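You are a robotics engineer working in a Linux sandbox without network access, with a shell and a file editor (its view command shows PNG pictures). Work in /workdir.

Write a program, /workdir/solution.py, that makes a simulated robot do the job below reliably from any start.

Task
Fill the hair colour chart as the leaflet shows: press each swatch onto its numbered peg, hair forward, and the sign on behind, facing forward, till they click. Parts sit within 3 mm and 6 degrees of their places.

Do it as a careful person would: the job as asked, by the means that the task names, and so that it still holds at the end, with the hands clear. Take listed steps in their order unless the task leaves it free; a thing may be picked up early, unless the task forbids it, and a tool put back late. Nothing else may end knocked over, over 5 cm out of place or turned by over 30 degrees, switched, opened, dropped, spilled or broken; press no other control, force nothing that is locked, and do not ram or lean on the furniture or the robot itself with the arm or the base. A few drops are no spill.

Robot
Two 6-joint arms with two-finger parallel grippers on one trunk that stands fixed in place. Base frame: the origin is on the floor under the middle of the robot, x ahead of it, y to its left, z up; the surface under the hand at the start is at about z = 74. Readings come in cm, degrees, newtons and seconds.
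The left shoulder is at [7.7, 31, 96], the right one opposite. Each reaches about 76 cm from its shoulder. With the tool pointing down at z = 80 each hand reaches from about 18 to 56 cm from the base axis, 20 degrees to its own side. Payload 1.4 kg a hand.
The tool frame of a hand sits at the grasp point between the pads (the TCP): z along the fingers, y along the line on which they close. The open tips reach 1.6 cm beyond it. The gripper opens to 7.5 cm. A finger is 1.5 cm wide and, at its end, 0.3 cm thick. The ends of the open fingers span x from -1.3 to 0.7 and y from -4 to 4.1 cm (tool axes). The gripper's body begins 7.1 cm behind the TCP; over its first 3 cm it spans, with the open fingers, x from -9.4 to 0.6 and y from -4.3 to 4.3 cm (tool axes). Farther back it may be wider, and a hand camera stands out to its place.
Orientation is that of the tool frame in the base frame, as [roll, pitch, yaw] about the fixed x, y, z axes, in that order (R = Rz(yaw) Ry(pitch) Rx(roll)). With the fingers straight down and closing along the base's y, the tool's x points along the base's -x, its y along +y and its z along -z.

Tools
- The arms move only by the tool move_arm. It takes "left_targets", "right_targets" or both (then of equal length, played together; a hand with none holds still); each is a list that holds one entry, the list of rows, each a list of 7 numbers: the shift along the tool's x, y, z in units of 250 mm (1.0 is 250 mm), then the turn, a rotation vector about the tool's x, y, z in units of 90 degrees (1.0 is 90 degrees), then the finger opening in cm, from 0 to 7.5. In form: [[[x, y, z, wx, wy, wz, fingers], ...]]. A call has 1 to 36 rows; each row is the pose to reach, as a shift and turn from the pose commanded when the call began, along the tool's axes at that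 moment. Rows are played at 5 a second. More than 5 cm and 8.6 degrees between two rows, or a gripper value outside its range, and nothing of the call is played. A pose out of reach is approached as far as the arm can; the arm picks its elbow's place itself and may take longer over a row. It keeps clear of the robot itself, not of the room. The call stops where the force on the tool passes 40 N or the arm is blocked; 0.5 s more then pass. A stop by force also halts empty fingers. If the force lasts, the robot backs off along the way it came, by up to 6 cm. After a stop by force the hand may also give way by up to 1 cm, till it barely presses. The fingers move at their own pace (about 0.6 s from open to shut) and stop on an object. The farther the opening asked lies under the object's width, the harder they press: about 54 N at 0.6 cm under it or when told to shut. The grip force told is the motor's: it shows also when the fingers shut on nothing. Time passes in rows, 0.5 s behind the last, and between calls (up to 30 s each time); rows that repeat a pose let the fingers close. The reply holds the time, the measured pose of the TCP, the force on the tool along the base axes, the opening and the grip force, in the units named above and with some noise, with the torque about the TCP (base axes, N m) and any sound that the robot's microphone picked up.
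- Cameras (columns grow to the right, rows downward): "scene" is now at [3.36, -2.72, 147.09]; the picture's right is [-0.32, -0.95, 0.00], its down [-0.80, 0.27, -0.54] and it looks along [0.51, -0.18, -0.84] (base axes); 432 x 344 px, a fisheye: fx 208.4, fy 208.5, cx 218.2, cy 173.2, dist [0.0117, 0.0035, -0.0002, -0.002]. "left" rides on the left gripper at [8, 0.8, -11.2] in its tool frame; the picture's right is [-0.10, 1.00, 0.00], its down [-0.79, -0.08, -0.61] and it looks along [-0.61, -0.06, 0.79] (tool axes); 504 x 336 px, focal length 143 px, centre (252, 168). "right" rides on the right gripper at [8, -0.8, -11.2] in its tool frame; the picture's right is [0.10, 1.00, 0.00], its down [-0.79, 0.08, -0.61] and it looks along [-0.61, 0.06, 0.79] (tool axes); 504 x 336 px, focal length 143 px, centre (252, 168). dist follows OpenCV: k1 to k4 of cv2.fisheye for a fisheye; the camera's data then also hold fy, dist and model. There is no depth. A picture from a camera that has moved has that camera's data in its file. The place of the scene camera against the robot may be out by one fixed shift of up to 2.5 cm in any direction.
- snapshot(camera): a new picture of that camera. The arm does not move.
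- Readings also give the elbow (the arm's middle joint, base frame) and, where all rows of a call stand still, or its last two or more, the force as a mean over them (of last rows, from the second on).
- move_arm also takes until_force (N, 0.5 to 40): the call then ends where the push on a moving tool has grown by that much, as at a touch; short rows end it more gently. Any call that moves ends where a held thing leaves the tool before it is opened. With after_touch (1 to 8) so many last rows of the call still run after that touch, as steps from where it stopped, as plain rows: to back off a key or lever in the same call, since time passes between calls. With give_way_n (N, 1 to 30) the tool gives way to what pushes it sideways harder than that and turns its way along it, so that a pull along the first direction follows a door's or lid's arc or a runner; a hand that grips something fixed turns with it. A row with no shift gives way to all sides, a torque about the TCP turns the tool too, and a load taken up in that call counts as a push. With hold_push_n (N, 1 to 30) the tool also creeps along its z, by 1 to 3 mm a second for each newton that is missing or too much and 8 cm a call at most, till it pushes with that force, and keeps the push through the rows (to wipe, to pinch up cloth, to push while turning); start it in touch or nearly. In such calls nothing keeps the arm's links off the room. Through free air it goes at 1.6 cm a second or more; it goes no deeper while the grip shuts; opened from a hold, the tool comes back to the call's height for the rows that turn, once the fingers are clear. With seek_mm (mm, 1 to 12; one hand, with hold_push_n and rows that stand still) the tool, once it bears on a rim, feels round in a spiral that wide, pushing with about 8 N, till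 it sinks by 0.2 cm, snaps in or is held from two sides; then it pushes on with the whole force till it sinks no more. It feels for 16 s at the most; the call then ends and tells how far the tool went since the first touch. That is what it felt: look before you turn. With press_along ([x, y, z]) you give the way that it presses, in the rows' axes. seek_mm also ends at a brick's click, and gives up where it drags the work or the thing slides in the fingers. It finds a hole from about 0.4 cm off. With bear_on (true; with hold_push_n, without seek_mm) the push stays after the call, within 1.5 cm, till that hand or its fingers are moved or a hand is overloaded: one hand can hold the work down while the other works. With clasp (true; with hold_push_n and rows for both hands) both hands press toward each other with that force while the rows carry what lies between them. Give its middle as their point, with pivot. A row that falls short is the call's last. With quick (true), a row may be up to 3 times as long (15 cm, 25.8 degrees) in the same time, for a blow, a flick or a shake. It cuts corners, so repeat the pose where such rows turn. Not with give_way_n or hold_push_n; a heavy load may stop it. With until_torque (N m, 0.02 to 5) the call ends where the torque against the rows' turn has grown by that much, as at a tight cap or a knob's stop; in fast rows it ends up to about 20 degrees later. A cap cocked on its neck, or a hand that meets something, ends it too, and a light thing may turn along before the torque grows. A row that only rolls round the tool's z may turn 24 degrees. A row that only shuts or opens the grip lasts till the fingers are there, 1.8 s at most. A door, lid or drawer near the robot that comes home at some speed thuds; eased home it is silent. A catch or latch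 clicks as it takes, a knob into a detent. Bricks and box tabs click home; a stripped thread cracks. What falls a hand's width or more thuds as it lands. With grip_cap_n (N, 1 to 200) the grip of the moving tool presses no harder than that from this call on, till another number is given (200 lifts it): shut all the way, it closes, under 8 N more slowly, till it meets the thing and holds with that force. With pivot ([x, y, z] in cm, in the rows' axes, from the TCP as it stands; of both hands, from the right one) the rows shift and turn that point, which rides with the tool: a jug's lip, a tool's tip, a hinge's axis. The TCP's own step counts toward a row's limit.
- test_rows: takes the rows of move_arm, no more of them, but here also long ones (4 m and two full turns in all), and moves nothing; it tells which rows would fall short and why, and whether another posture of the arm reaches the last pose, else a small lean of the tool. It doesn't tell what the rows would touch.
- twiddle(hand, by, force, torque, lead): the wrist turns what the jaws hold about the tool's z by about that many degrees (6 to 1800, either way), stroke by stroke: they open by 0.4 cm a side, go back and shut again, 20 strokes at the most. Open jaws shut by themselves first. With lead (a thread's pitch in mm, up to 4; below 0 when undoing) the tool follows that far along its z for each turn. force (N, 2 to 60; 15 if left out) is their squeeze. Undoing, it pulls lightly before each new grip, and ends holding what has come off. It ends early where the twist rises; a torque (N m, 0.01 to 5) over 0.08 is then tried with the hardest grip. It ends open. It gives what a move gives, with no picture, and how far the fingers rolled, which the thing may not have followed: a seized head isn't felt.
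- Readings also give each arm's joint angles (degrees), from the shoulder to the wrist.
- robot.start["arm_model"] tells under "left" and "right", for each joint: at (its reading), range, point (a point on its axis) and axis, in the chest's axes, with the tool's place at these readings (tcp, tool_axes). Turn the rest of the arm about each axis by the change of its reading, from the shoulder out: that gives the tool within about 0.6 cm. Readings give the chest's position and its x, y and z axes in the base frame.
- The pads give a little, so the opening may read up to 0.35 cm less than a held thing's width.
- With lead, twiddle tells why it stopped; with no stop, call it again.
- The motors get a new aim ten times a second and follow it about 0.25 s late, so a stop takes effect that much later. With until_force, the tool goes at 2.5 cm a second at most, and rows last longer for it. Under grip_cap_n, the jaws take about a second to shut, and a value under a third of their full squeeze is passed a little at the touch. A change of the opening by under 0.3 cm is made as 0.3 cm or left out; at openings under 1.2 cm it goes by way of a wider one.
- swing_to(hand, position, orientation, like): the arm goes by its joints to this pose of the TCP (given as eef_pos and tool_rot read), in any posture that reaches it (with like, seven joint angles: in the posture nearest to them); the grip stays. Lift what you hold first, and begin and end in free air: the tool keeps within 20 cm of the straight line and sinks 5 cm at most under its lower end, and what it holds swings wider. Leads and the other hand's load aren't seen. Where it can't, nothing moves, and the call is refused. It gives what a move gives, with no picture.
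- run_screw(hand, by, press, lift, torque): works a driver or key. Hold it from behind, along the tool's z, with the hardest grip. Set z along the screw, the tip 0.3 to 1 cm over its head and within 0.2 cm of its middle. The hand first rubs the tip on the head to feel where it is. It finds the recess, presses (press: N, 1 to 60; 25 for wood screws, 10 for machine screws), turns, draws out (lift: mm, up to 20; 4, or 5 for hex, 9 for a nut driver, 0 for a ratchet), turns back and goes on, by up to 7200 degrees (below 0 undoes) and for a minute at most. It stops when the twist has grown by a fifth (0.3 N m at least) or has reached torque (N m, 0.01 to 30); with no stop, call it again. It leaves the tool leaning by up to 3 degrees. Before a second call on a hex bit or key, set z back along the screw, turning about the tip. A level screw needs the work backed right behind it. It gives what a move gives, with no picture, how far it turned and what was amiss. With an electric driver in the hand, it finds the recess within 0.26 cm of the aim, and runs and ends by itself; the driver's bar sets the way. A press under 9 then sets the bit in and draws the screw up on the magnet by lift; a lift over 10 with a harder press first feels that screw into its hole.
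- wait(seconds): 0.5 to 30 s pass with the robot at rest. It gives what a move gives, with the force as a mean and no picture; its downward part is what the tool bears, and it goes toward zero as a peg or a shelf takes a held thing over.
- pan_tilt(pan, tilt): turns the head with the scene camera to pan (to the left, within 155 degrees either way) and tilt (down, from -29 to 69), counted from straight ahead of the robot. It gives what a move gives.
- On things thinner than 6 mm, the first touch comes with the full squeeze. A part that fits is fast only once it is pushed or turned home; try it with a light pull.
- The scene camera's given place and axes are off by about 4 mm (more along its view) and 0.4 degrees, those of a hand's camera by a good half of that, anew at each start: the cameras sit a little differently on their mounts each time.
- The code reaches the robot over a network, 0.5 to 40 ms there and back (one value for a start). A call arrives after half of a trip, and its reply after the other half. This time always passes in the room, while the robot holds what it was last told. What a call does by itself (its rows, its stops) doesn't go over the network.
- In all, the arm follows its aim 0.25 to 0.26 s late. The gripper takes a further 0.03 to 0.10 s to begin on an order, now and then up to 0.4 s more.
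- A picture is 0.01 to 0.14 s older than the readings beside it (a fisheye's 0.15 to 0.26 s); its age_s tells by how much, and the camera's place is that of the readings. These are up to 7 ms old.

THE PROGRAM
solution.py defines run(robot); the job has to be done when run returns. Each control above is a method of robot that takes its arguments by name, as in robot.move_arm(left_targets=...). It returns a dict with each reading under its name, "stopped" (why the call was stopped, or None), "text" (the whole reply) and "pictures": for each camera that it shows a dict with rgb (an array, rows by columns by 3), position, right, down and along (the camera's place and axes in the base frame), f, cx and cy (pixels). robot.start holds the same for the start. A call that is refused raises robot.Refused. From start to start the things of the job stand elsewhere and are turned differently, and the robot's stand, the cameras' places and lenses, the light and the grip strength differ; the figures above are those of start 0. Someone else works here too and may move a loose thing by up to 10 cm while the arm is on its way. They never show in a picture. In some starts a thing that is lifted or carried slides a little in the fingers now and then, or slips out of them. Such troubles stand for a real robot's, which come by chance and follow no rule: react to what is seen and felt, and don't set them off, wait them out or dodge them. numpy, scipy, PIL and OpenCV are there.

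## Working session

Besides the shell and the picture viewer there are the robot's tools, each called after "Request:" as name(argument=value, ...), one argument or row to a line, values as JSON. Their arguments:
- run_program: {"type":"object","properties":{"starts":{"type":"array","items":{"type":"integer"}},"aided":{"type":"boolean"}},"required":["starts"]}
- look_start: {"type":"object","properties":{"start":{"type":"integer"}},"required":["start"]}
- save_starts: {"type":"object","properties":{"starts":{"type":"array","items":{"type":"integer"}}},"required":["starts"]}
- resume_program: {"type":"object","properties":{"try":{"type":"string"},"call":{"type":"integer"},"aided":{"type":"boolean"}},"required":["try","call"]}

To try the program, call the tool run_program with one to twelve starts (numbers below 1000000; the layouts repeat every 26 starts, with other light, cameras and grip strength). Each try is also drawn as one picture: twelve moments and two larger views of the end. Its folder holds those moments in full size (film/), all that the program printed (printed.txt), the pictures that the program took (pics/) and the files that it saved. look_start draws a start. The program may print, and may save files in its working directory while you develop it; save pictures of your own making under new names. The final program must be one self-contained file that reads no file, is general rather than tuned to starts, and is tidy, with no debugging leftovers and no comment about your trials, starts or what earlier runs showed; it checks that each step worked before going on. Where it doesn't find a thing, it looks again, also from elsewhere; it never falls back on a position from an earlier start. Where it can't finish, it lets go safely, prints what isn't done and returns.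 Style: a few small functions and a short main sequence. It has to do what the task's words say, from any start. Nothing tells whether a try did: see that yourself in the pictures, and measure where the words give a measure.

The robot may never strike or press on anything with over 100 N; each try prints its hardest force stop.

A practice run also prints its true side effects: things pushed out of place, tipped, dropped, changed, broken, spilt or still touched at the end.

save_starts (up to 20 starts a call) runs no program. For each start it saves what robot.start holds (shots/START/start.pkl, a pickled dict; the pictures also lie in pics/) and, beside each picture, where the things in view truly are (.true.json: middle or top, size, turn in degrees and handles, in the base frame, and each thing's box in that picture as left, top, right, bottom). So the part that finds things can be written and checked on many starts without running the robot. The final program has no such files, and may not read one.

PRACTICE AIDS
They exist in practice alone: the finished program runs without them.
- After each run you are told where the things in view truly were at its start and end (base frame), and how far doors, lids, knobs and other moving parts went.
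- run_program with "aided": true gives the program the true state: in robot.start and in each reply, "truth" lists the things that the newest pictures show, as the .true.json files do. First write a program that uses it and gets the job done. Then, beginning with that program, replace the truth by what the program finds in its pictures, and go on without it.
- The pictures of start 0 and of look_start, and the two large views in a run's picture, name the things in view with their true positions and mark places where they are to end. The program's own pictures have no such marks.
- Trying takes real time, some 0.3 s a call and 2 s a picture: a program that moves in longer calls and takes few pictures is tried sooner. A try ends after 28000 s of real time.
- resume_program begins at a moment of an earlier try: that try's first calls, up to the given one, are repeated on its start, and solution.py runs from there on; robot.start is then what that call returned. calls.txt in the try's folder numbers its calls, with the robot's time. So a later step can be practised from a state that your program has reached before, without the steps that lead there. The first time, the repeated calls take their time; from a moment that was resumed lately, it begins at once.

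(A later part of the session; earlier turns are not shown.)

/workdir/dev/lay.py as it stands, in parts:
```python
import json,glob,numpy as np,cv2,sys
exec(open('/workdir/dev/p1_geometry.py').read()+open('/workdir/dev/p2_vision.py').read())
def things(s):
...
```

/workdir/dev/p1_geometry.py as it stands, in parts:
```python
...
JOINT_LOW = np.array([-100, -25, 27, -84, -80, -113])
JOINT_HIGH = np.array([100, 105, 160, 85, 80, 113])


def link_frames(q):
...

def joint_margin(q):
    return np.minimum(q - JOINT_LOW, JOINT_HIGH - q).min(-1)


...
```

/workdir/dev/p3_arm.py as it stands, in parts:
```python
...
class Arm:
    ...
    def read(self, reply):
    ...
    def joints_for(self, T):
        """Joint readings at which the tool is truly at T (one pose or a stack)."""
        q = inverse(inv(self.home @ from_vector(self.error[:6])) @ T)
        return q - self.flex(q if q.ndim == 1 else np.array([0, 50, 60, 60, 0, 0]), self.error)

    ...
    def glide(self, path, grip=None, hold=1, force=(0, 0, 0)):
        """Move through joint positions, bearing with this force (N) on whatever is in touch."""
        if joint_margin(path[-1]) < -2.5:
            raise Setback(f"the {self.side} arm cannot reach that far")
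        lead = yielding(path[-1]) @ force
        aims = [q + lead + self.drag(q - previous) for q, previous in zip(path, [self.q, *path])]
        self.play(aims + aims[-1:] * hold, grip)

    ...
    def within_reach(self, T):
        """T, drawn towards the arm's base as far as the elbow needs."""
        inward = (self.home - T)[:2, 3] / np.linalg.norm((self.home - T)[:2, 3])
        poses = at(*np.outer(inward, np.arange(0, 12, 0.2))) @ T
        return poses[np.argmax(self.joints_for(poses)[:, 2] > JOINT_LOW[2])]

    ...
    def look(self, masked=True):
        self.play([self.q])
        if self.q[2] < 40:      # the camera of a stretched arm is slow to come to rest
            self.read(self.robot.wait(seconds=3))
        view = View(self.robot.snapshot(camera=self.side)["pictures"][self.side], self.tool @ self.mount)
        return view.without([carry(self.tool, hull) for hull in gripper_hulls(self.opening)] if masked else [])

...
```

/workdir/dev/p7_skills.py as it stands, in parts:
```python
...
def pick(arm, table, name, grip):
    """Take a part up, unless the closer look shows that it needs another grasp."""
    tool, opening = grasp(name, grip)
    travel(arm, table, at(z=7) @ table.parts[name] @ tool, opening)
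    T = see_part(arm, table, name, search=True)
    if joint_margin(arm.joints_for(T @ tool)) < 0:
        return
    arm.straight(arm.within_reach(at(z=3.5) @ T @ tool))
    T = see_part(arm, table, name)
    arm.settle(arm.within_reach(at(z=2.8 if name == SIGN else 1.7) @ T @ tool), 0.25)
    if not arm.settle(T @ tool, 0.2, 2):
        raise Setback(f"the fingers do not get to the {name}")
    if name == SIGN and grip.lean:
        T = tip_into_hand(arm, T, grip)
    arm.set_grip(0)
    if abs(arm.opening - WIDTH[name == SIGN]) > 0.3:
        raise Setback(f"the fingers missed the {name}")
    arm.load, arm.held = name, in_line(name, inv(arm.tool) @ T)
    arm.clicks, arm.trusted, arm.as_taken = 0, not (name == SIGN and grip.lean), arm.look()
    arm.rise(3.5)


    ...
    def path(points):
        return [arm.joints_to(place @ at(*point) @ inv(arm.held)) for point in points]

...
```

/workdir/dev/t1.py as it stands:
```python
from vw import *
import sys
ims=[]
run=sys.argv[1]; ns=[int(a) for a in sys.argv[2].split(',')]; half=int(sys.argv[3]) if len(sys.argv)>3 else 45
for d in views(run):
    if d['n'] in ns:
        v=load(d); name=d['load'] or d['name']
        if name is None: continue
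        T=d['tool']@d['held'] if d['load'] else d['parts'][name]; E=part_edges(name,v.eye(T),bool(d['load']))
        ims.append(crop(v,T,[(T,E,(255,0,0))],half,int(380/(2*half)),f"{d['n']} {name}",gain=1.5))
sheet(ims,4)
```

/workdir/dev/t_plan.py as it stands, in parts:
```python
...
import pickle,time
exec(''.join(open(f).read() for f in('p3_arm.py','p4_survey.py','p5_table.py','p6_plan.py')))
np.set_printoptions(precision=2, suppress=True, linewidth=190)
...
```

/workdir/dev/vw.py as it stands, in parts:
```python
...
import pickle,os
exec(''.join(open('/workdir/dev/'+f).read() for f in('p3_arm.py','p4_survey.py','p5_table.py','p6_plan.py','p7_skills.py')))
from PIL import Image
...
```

```bash
cd /workdir/dev; cat > ed.py <<'E'
def sub(f,a,b,n=1):
    s=open(f).read(); assert a in s,(f,a); open(f,'w').write(s.replace(a,b,n))
def between(f,a,b,new):
    s=open(f).read(); i=s.index(a); j=s.index(b,i) if b else len(s); open(f,'w').write(s[:i]+new+s[j:])
E
python3 - <<'E'
from ed import *
sub('p1_geometry.py',"JOINT_HIGH = np.array([100, 105, 160, 85, 80, 113])\n","JOINT_HIGH = np.array([100, 105, 160, 85, 80, 113])\nEASY_LOW = JOINT_LOW + (0, 0, 12, 0, 0, 0)      # with a straighter elbow the hand is not where it reads\n")
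sub('p1_geometry.py',"""def joint_margin(q):
    return np.minimum(q - JOINT_LOW,""","""def joint_margin(q, low=EASY_LOW):
    return np.minimum(q - low,""")
sub('p3_arm.py',"if joint_margin(path[-1]) < -2.5","if joint_margin(path[-1], JOINT_LOW) < -2.5")
sub('p3_arm.py',"[:, 2] > JOINT_LOW[2])","[:, 2] > EASY_LOW[2] + 3)")
sub('p3_arm.py',"if self.q[2] < 40: ","if self.q[2] < EASY_LOW[2] + 6: ")
sub('p3_arm.py',"wait(seconds=3)","wait(seconds=2)")
sub('p7_skills.py',"if joint_margin(arm.joints_for(T @ tool)) < 0:","if joint_margin(arm.joints_for(T @ tool)) < -2:")
sub('t1.py',",bool(d['load']))",")")
E
cat t_plan.py
```

```text
from lay import *
import pickle,time
exec(''.join(open(f).read() for f in('p3_arm.py','p4_survey.py','p5_table.py','p6_plan.py')))
np.set_printoptions(precision=2, suppress=True, linewidth=190)
class R: start=pickle.load(open('../shots/2/start.pkl','rb'))
arms=[Arm(R,s) for s in SIDES]
for s in map(int,sys.argv[1:]):
    L=layout(s); t=time.time(); tb=Table(); tb.board=L['board']; tb.parts={n:L[n] for n in PLACES}
    sh=board_shift(arms,tb,PLACES); tb.board=at(*sh)@tb.board; out=[]
    for n in PLACES:
        o=n[:3]+':'
        try:
            for k in range(4):
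                r=Route(arms,tb,n); arm,g=r.first_grasp(tb.parts[n]); arm.held=inv(grasp(n,g._replace(lean=0,skew=0))[0]); spot=r.next_spot(arm)
                o+=f'{arm.side[0].upper()}{g.tilt}'+(f'l{g.lean}' if g.lean else '')+(f's{g.skew}' if g.skew else '')+(f'a{g.along}' if g.along else '')
                if spot is None: break
                tb.parts[n]=spot
        except Setback as e: o+='!!!'
        out.append(o); del tb.parts[n]; tb.filled.append(n)
    print(s,round(time.time()-t),sh,' '.join(out))
```

```bash
cd /workdir; ls; ls dev; wc -l dev/p[1-8]_*.py
```

```text
dev
pics
runs
shots
solution.py
start0
G.json
base.py
clipfit.py
ed.py
ex1.py
ex2.py
ex3.py
ex4.py
ex5.py
ex6.py
ex7.py
ex8.py
exc.py
fingfit.py
fitall.py
hook.py
kfit.py
kin.py
lay.py
lg.py
mk.sh
mont.py
p1_geometry.py
p2_vision.py
p3_arm.py
p4_survey.py
p5_table.py
p6_plan.py
p7_skills.py
p8_main.py
plot.py
reach.py
reach2.py
rect.py
stiff.py
t1.py
t2.py
t3.py
t4.py
t_col.py
t_plan.py
t_sv.py
t_sw.py
views.pkl
vis0.py
vis1.py
vw.py
  168 dev/p1_geometry.py
  185 dev/p2_vision.py
  163 dev/p3_arm.py
  111 dev/p4_survey.py
  111 dev/p5_table.py
  140 dev/p6_plan.py
  309 dev/p7_skills.py
  104 dev/p8_main.py
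 1291 total
```

```bash
cd /workdir/dev; cat p1_*.py p2_*.py
```

```text
"""Fill the hair colour chart: twelve swatches and the sign are pressed onto their pegs.

The head camera maps the table. Each arm calibrates itself on the board, and its hand camera
guides every grasp and insertion. Units are cm and degrees; poses are 4 x 4 matrices.
"""
import contextlib
import copy
import itertools
from collections import namedtuple

import cv2
import numpy as np
from scipy.optimize import least_squares, linear_sum_assignment
from scipy.spatial.transform import Rotation

# ---------------------------------------------------------------- the things of the job

TABLE_Z = 74.0
BOARD_SIZE = (31.0, 23.0, 1.4)      # frame: middle of the top, x to the right, y to the back
BOARD_Z = TABLE_Z + BOARD_SIZE[2]
PEG_SIZE = (1.36, 0.58, 0.64)
PEG_TOP = 0.8                       # a part that misses its peg rests at this height
CLIP_SIZE = (2.6, 1.8, 1.8)         # frame: middle of the underside, hair along -y
HAIR_END = -6.5
SIGN_FOOT = (17.0, 2.2, 1.8)        # frame: middle of the underside, lettering towards -y
SIGN_PANEL = (16.9, 0.5, 5.0)
SIGN_HEIGHT = SIGN_FOOT[2] + SIGN_PANEL[2]

# In the leaflet's order: the back row from the left, then the front row.
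SWATCHES = ("black", "chestnut", "copper", "golden", "platinum", "slate grey",
            "cherry red", "rose pink", "violet", "ink blue", "teal", "moss green")
HAIR_SWEEP = dict(zip(SWATCHES, (0.15, -0.06, 0.06, -0.11, 0.1, -0.33, 0.05, 0.03, -0.09, -0.14, 0.03, -0.1)))   # x per length
SIGN = "sign"
PLACES = {name: ((i % 6 - 2.5) * 4.9, 5.8 if i < 6 else -3.6, 0.0) for i, name in enumerate(SWATCHES)}
PLACES[SIGN] = (0.0, 9.9, 0.0)
SIGN_PEGS = ((-5.0, 9.9, 0.0), (5.0, 9.9, 0.0))
DOT_OFFSET, DOT_RADIUS = -5.0, 0.9


class Setback(Exception):
    """A step did not work; the caller looks again and retries."""


# ---------------------------------------------------------------- poses

def pose(turn=(0, 0, 0), shift=(0, 0, 0)):
    """Pose(s) from rotation vector(s) and shift(s)."""
    turn, shift = np.broadcast_arrays(np.asarray(turn, float), np.asarray(shift, float))
    T = np.zeros(turn.shape[:-1] + (4, 4))
    T[..., :3, :3] = Rotation.from_rotvec(np.radians(turn.reshape(-1, 3))).as_matrix().reshape(T[..., :3, :3].shape)
    T[..., :3, 3], T[..., 3, 3] = shift, 1
    return T


def at(x=0.0, y=0.0, z=0.0, yaw=0.0):
    x, y, z, yaw = np.broadcast_arrays(x, y, z, yaw)
    return pose(np.stack([0 * yaw, 0 * yaw, yaw], -1), np.stack([x, y, z], -1))


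def from_vector(v):
    return pose(v[..., :3], v[..., 3:])


def to_vector(T):
    return np.r_[np.degrees(Rotation.from_matrix(T[:3, :3]).as_rotvec()), T[:3, 3]]


def inv(T):
    return np.linalg.inv(T)


def carry(T, points):
    """Points mapped by a pose, or by each of a stack of poses."""
    moved = np.asarray(points, float) @ np.swapaxes(T[..., :3, :3], -1, -2)
    return moved + (T[..., None, :3, 3] if T.ndim > 2 else T[:3, 3])


def yaw_of(T):
    return np.degrees(np.arctan2(T[1, 0], T[0, 0]))


def levelled(T, z):
    return at(T[0, 3], T[1, 3], z, yaw_of(T))


def around(T, shift, turn, steps):
    """Poses on a grid round T, shifted and turned on the table."""
    moves = grid(span(shift, shift / steps), span(shift, shift / steps), span(turn, turn / steps))
    return at(*(T[:3, 3] + moves * (1, 1, 0)).T, moves[:, 2]) @ at(*-T[:3, 3]) @ T


def gap(A, B):
    """Distance and angle between two poses."""
    v = to_vector(inv(A) @ B)
    return np.linalg.norm(v[3:]), np.linalg.norm(v[:3])


def grid(*axes):
    return np.array(list(itertools.product(*axes)), float)


def span(half, step):
    return np.arange(-round(half / step), round(half / step) + 1) * step


# ---------------------------------------------------------------- the arm's kinematics

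SIDES = {"left": 1, "right": -1}
JOINT_AXES = (2, 1, 1, 1, 0, 2)
LINKS = np.array([[2, 0, 0], [0, 0, 26.4], [-6, 0, 24.5], [0, 0, 7.4], [0, 0, 0], [4.39, 0, 16.62]])
LINK_LOADS = ((1, 1.5, (0, 0, 13)), (2, 1.0, (-4, 0, 12)), (3, 0.9, (0, 0, 7)), (5, 0.75, (1.5, 0, 6)))
JOINT_LOW = np.array([-100, -25, 27, -84, -80, -113])
JOINT_HIGH = np.array([100, 105, 160, 85, 80, 113])
EASY_LOW = JOINT_LOW + (0, 0, 12, 0, 0, 0)      # with a straighter elbow the hand is not where it reads


def link_frames(q):
    """Frames of the six links and of the tool, seen from the arm's base."""
    frames, T = [], np.eye(4)
    for angle, axis, link in zip(q, JOINT_AXES, LINKS):
        T = T @ pose(np.eye(3)[axis] * angle)
        frames.append(T)
        T = T @ pose(shift=link)
    return frames + [T]


def forward(q):
    return link_frames(q)[-1]


def inverse(T):
    """Joint angles for tool pose(s) seen from the arm's base; out of reach, the elbow passes its limit."""
    R = T[..., :3, :3]
    wrist = T[..., :3, 3] - R @ LINKS[5]
    swing = np.arctan2(wrist[..., 1], wrist[..., 0])
    c, s = np.cos(swing)[..., None], np.sin(swing)[..., None]
    out, side, up = c * R[..., 0, :] + s * R[..., 1, :], c * R[..., 1, :] - s * R[..., 0, :], R[..., 2, :]
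    pitch = np.arctan2(out[..., 2], up[..., 2]) % (2 * np.pi)
    r = np.hypot(wrist[..., 0], wrist[..., 1]) - LINKS[0, 0] - LINKS[3, 2] * np.sin(pitch)
    h = wrist[..., 2] - LINKS[3, 2] * np.cos(pitch)
    a, b = np.linalg.norm(LINKS[1:3], axis=1)
    crook = np.arctan2(-LINKS[2, 0], LINKS[2, 2])
    elbow = crook + np.arccos(np.clip((r * r + h * h - a * a - b * b) / (2 * a * b), -1, 1))
    bend = np.maximum(elbow, np.radians(JOINT_LOW[2] - 1)) - crook
    shoulder = np.arctan2(r, h) - np.arctan2(b * np.sin(bend), a + b * np.cos(bend))
    lean, roll = np.arcsin(np.clip(-side[..., 2], -1, 1)), np.arctan2(side[..., 0], side[..., 1])
    return np.degrees(np.stack([swing, shoulder, elbow, pitch - shoulder - bend - crook, lean, roll], -1))


def joint_margin(q, low=EASY_LOW):
    return np.minimum(q - low, JOINT_HIGH - q).min(-1)


def jacobian(q):
    """Tool shift per degree of each joint."""
    frames = link_frames(q)
    return np.radians([np.cross(T[:3, axis], frames[-1][:3, 3] - T[:3, 3])
                       for T, axis in zip(frames, JOINT_AXES)]).T


def weight_torques(q):
    """Torques (N m) that the arm's own weight puts on its joints."""
    frames = link_frames(q)
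    weights = [(link, carry(frames[link], point), mass) for link, mass, point in LINK_LOADS]
    return np.array([sum(mass * np.cross(point - T[:3, 3], [0, 0, -0.098]) @ T[:3, axis]
                         for link, point, mass in weights if link >= joint)
                     for joint, (T, axis) in enumerate(zip(frames, JOINT_AXES))])


# ---------------------------------------------------------------- fitting edge models to hand camera pictures
# An edge sample is a row: point (3), direction (3), polarity. Outlines run anticlockwise as the
# camera sees them; polarity is 1 where the outside is brighter, -1 where darker, 0 where unknown.

Fit = namedtuple("Fit", "pose share count")


def line(a, b, count, polarity):
    a, b = np.asarray(a, float), np.asarray(b, float)
    points = a + (np.arange(count)[:, None] + 0.5) / count * (b - a)
    return np.c_[points, np.tile((b - a) / np.linalg.norm(b - a), (count, 1)), np.full(count, polarity)]


def box_edges(foot, size, eye, polarity, pitch=0.3, inset=0.2, face=None):
    """Silhouette of a box standing on `foot`, or the outline of its one face (axis, sign)."""
    half, unit = np.array(size) / 2, np.eye(3)
    centre = foot + unit[2] * half[2]
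    faces = [(axis, sign) for axis in range(3) for sign in (-1, 1)]
    seen = [face] if face else [(a, s) for a, s in faces if s * (eye[a] - centre[a]) > half[a]]
    edges = []
    for (a, s), (b, t) in itertools.product(seen, faces):
        if a != b and (b, t) not in seen:
            middle = centre + unit[a] * s * half[a] + unit[b] * t * half[b]
            length = max(half[3 - a - b] - inset, 0.05)
            along = np.cross(unit[a] * s, unit[b] * t) * length
            edges.append(line(middle - along, middle + along, int(np.ceil(2 * length / pitch)), polarity))
    return np.vstack(edges)


def board_edges(eye, filled=()):
    """The board's white top, and the fields, dots and pegs that no part covers."""
    edges = [box_edges((0, 0, 0), (30.85, 22.9, 0), eye, -1, 0.8, 0.5, (2, 1))]
    if SIGN not in filled:
        edges += [box_edges(peg, PEG_SIZE, eye, 1) for peg in SIGN_PEGS]
    c, s = np.cos(np.arange(12) * np.pi / 6), np.sin(np.arange(12) * np.pi / 6)
    for name in SWATCHES:
        x, y, _ = PLACES[name]
        if name not in filled:
            edges.append(box_edges((x, y, 0), PEG_SIZE, eye, 1))
            edges.append(box_edges((x, y - 2.8, 0), (4.05, 8.45, 0), eye, 1, 1.5, 0.6, (2, 1)))
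            if name != "platinum":
                edges.append(np.c_[x + DOT_RADIUS * c, y + DOT_OFFSET + DOT_RADIUS * s, 0 * c, -s, c, 0 * c, 1 + 0 * c])
    return np.vstack(edges)


def part_edges(name, eye):
    """A part's clear edges: the white top, and the outline of the sign's dark foot and face."""
    if name != SIGN:
        return box_edges((0, 0, 0), CLIP_SIZE, eye, -1, 0.25, 0.2, (2, 1))
    panel = (0, 0, SIGN_FOOT[2]), SIGN_PANEL, eye
    foot = box_edges((0, 0, 0), SIGN_FOOT, eye, 1, 0.4)
    sight = foot[:, :3] - eye
    crossing = eye + sight * (-eye[1] / sight[:, 1:2])
    behind_panel = (foot[:, 1] * eye[1] < 0) & (np.abs(crossing[:, 0]) < SIGN_FOOT[0] / 2 + 0.3) & (crossing[:, 2] < SIGN_HEIGHT + 0.5)
    face = box_edges(*panel, 1, 0.5, 0.3, (1, -1))
    return np.vstack([foot[~behind_panel], box_edges(*panel, -1, 0.5, 0.2, (2, 1)), face[(face[:, 3] == 0) & (eye[1] < -3)]])


def finger_edges(opening):
    edges = []
    for side in (1, -1):
        for ends in (((-0.98, 0, 1.0), (-2.77, 0, -1.5)), ((0.6, 0.55, -0.2), (0.6, 0.3, 1.2)),
                     ((0.6, 1.7, -3.5), (0.6, 0.85, -1.5))):
            a, b = (np.add(ends, (0, opening / 2, 0)) * (1, side, 1))[::side]
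            edges.append(line(a, b, 10, 1))
    return np.vstack(edges)


def corners(foot, size):
    return foot + grid((-0.5, 0.5), (-0.5, 0.5), (0, 1)) * size


def gripper_hulls(opening):
    """Convex pieces of the gripper as its camera sees them, in the tool frame."""
    finger = np.array([(0.6, 0, 1.7), (0.6, 0.3, 1.7), (-0.6, 0, 1.7), (-4.3, 0, -3.5), (0.6, 0, -6),
                       (0.6, 2.9, -5.8), (0.6, 2.4, -4.6), (-4.3, 2.9, -7)]) + (0, opening / 2, 0)
    return [finger, finger * (1, -1, 1), corners((-4.4, 0, -14), (10, 9.5, 8.4))]


def part_hulls(name, T):
    if name == SIGN:
        hulls = [corners((0, 0, 0), SIGN_FOOT), corners((0, 0, SIGN_FOOT[2]), SIGN_PANEL)]
    else:
        hulls = [corners((0, 0, 0), CLIP_SIZE), hair_hull(name)]
    return [carry(T, hull) for hull in hulls]


def hair_hull(name):
    return np.array([(side * half + HAIR_SWEEP[name] * (-y - 0.9), y, z) for side in (-1, 1) for half, y, top in
                     ((0.8, -0.9, 1.3), (1.3, -3.0, 1.6), (1.3, -4.8, 1.5), (0.7, HAIR_END, 1.0)) for z in (0.2, top)])


def sample(image, pixels):
    flat = pixels.reshape(-1, pixels.shape[-2], 2).astype(np.float32)
    values = cv2.remap(image, flat[..., 0], flat[..., 1], cv2.INTER_LINEAR, borderMode=cv2.BORDER_REPLICATE)
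    return values.reshape(pixels.shape[:-1] + image.shape[2:])


class View:
    """A pinhole picture, with the camera's pose and a mask of what is in the way."""

    def __init__(self, picture, camera):
        self.camera, self.f = camera, picture["f"]
        self.centre = np.array([picture["cx"], picture["cy"]]) - 0.5
        self.rgb = cv2.GaussianBlur(np.asarray(picture["rgb"], np.float32), (0, 0), 0.6)
        self.grey = self.rgb @ np.float32([0.5, 0.35, 0.15])
        self.hidden = np.zeros(self.grey.shape, np.uint8)

    def project(self, T, points):
        p = carry(inv(self.camera) @ T, points)
        return p[..., :2] / np.maximum(p[..., 2:], 0.5) * self.f + self.centre

    def eye(self, T):
        return (inv(T) @ self.camera)[:3, 3]

    def covered(self, hulls, rim=1):
        """Mask of what these convex hulls (world points) cover."""
        mask = np.zeros_like(self.hidden)
        for hull in hulls:
            if carry(inv(self.camera), hull)[:, 2].max() > 1:
                outline = cv2.convexHull(np.round(self.project(np.eye(4), hull)).astype(np.int32))
                cv2.fillConvexPoly(mask, outline, 1)
                cv2.polylines(mask, [outline], True, 1, rim)
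        return mask

    def without(self, hulls):
        """A copy in which these hulls are masked too."""
        view = copy.copy(self)
        view.hidden = self.hidden | self.covered(hulls, 3)
        return view

    def shows(self, pixels):
        size = np.array(self.grey.shape[::-1])
        index = np.clip(np.round(pixels), 0, size - 1).astype(int)
        return ((pixels > 4) & (pixels < size - 5)).all(-1) & (self.hidden[index[..., 1], index[..., 0]] == 0)

    def outline(self, T, edges):
        """Pixels and outward normals of edge samples."""
        pixels = self.project(T, edges[:, :3])
        along = self.project(T, edges[:, :3] + 0.01 * edges[:, 3:6]) - pixels
        return pixels, along[..., ::-1] * (-1, 1) / (np.linalg.norm(along, axis=-1, keepdims=True) + 1e-9)

    def find_edges(self, pixels, normals, polarity, reach):
        """Offset along each normal to the clearest edge within reach, and its contrast."""
        offsets = np.arange(-reach - 1, reach + 1.01, 0.5)
        rays = pixels[:, None] + offsets[:, None] * normals[:, None]
        profile = np.mean([sample(self.grey, rays + k * (normals[:, None, ::-1] * (1, -1))) for k in (-0.7, 0, 0.7)], 0)
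        slope = profile[:, 2:] - profile[:, :-2]
        slope = np.where(polarity[:, None] == 0, np.abs(slope), slope * polarity[:, None])
        a, b, c, offsets = slope[:, :-2], slope[:, 1:-1], slope[:, 2:], offsets[2:-2]
        peaks = b * (b >= a) * (b >= c)
        best = np.arange(len(b)), np.argmax(peaks * np.exp(-0.5 * (offsets / reach) ** 2), 1)
        vertex = (a - c)[best] / np.minimum((a - 2 * b + c)[best], -1e-6) / 4
        return offsets[best[1]] + np.clip(vertex, -0.5, 0.5), peaks[best]

    def edge_scores(self, poses, edges, blur):
        """How well the edges lie on the picture's contrasts, for each pose."""
        grey = cv2.GaussianBlur(np.log(self.grey + 15), (0, 0), blur)
        slopes = np.dstack(np.gradient(grey)[::-1]) * blur
        scores = []
        for chunk in np.array_split(poses, 1 + len(poses) * len(edges) // 200000):
            pixels, normals = self.outline(chunk, edges)
            slope = (sample(slopes, pixels) * normals).sum(-1) * edges[:, 6]
            scores.append((np.clip(slope, -0.06, 0.06) * self.shows(pixels)).mean(-1))
        return np.concatenate(scores)

    def fit(self, expected, edges, spread, start=None, reaches=(3, 2, 1.5, 1.5)):
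        """The pose that lays the edges on the picture; `spread` is how far it may be from `expected`."""
        v = np.zeros(6) if start is None else to_vector(inv(expected) @ start)
        prior = np.diag(1 / np.square(spread))
        for reach in reaches:
            pixels, normals = self.outline(expected @ from_vector(v), edges)
            offset, contrast = self.find_edges(pixels, normals, edges[:, 6], reach)
            shown, found = self.shows(pixels), pixels + offset[:, None] * normals
            trust = shown * np.clip((contrast - 1.5) / 5, 0, 1)
            for _ in range(3):
                trials = expected @ from_vector(v + np.vstack([np.zeros(6), 1e-3 * np.eye(6)]))
                misses = ((self.project(trials, edges[:, :3]) - found) * normals).sum(-1)
                J, miss = (misses[1:] - misses[0]) / 1e-3, misses[0]
                weight = trust / (1 + (3 * miss / reach) ** 2) / 0.4 ** 2
                v = v - np.linalg.solve((J * weight) @ J.T + prior, (J * weight) @ miss + prior @ v)
        count = int(((trust > 0.2) & (np.abs(miss) < 0.8)).sum())
        return Fit(expected @ from_vector(v), count / max(shown.sum(), 1), count)
```

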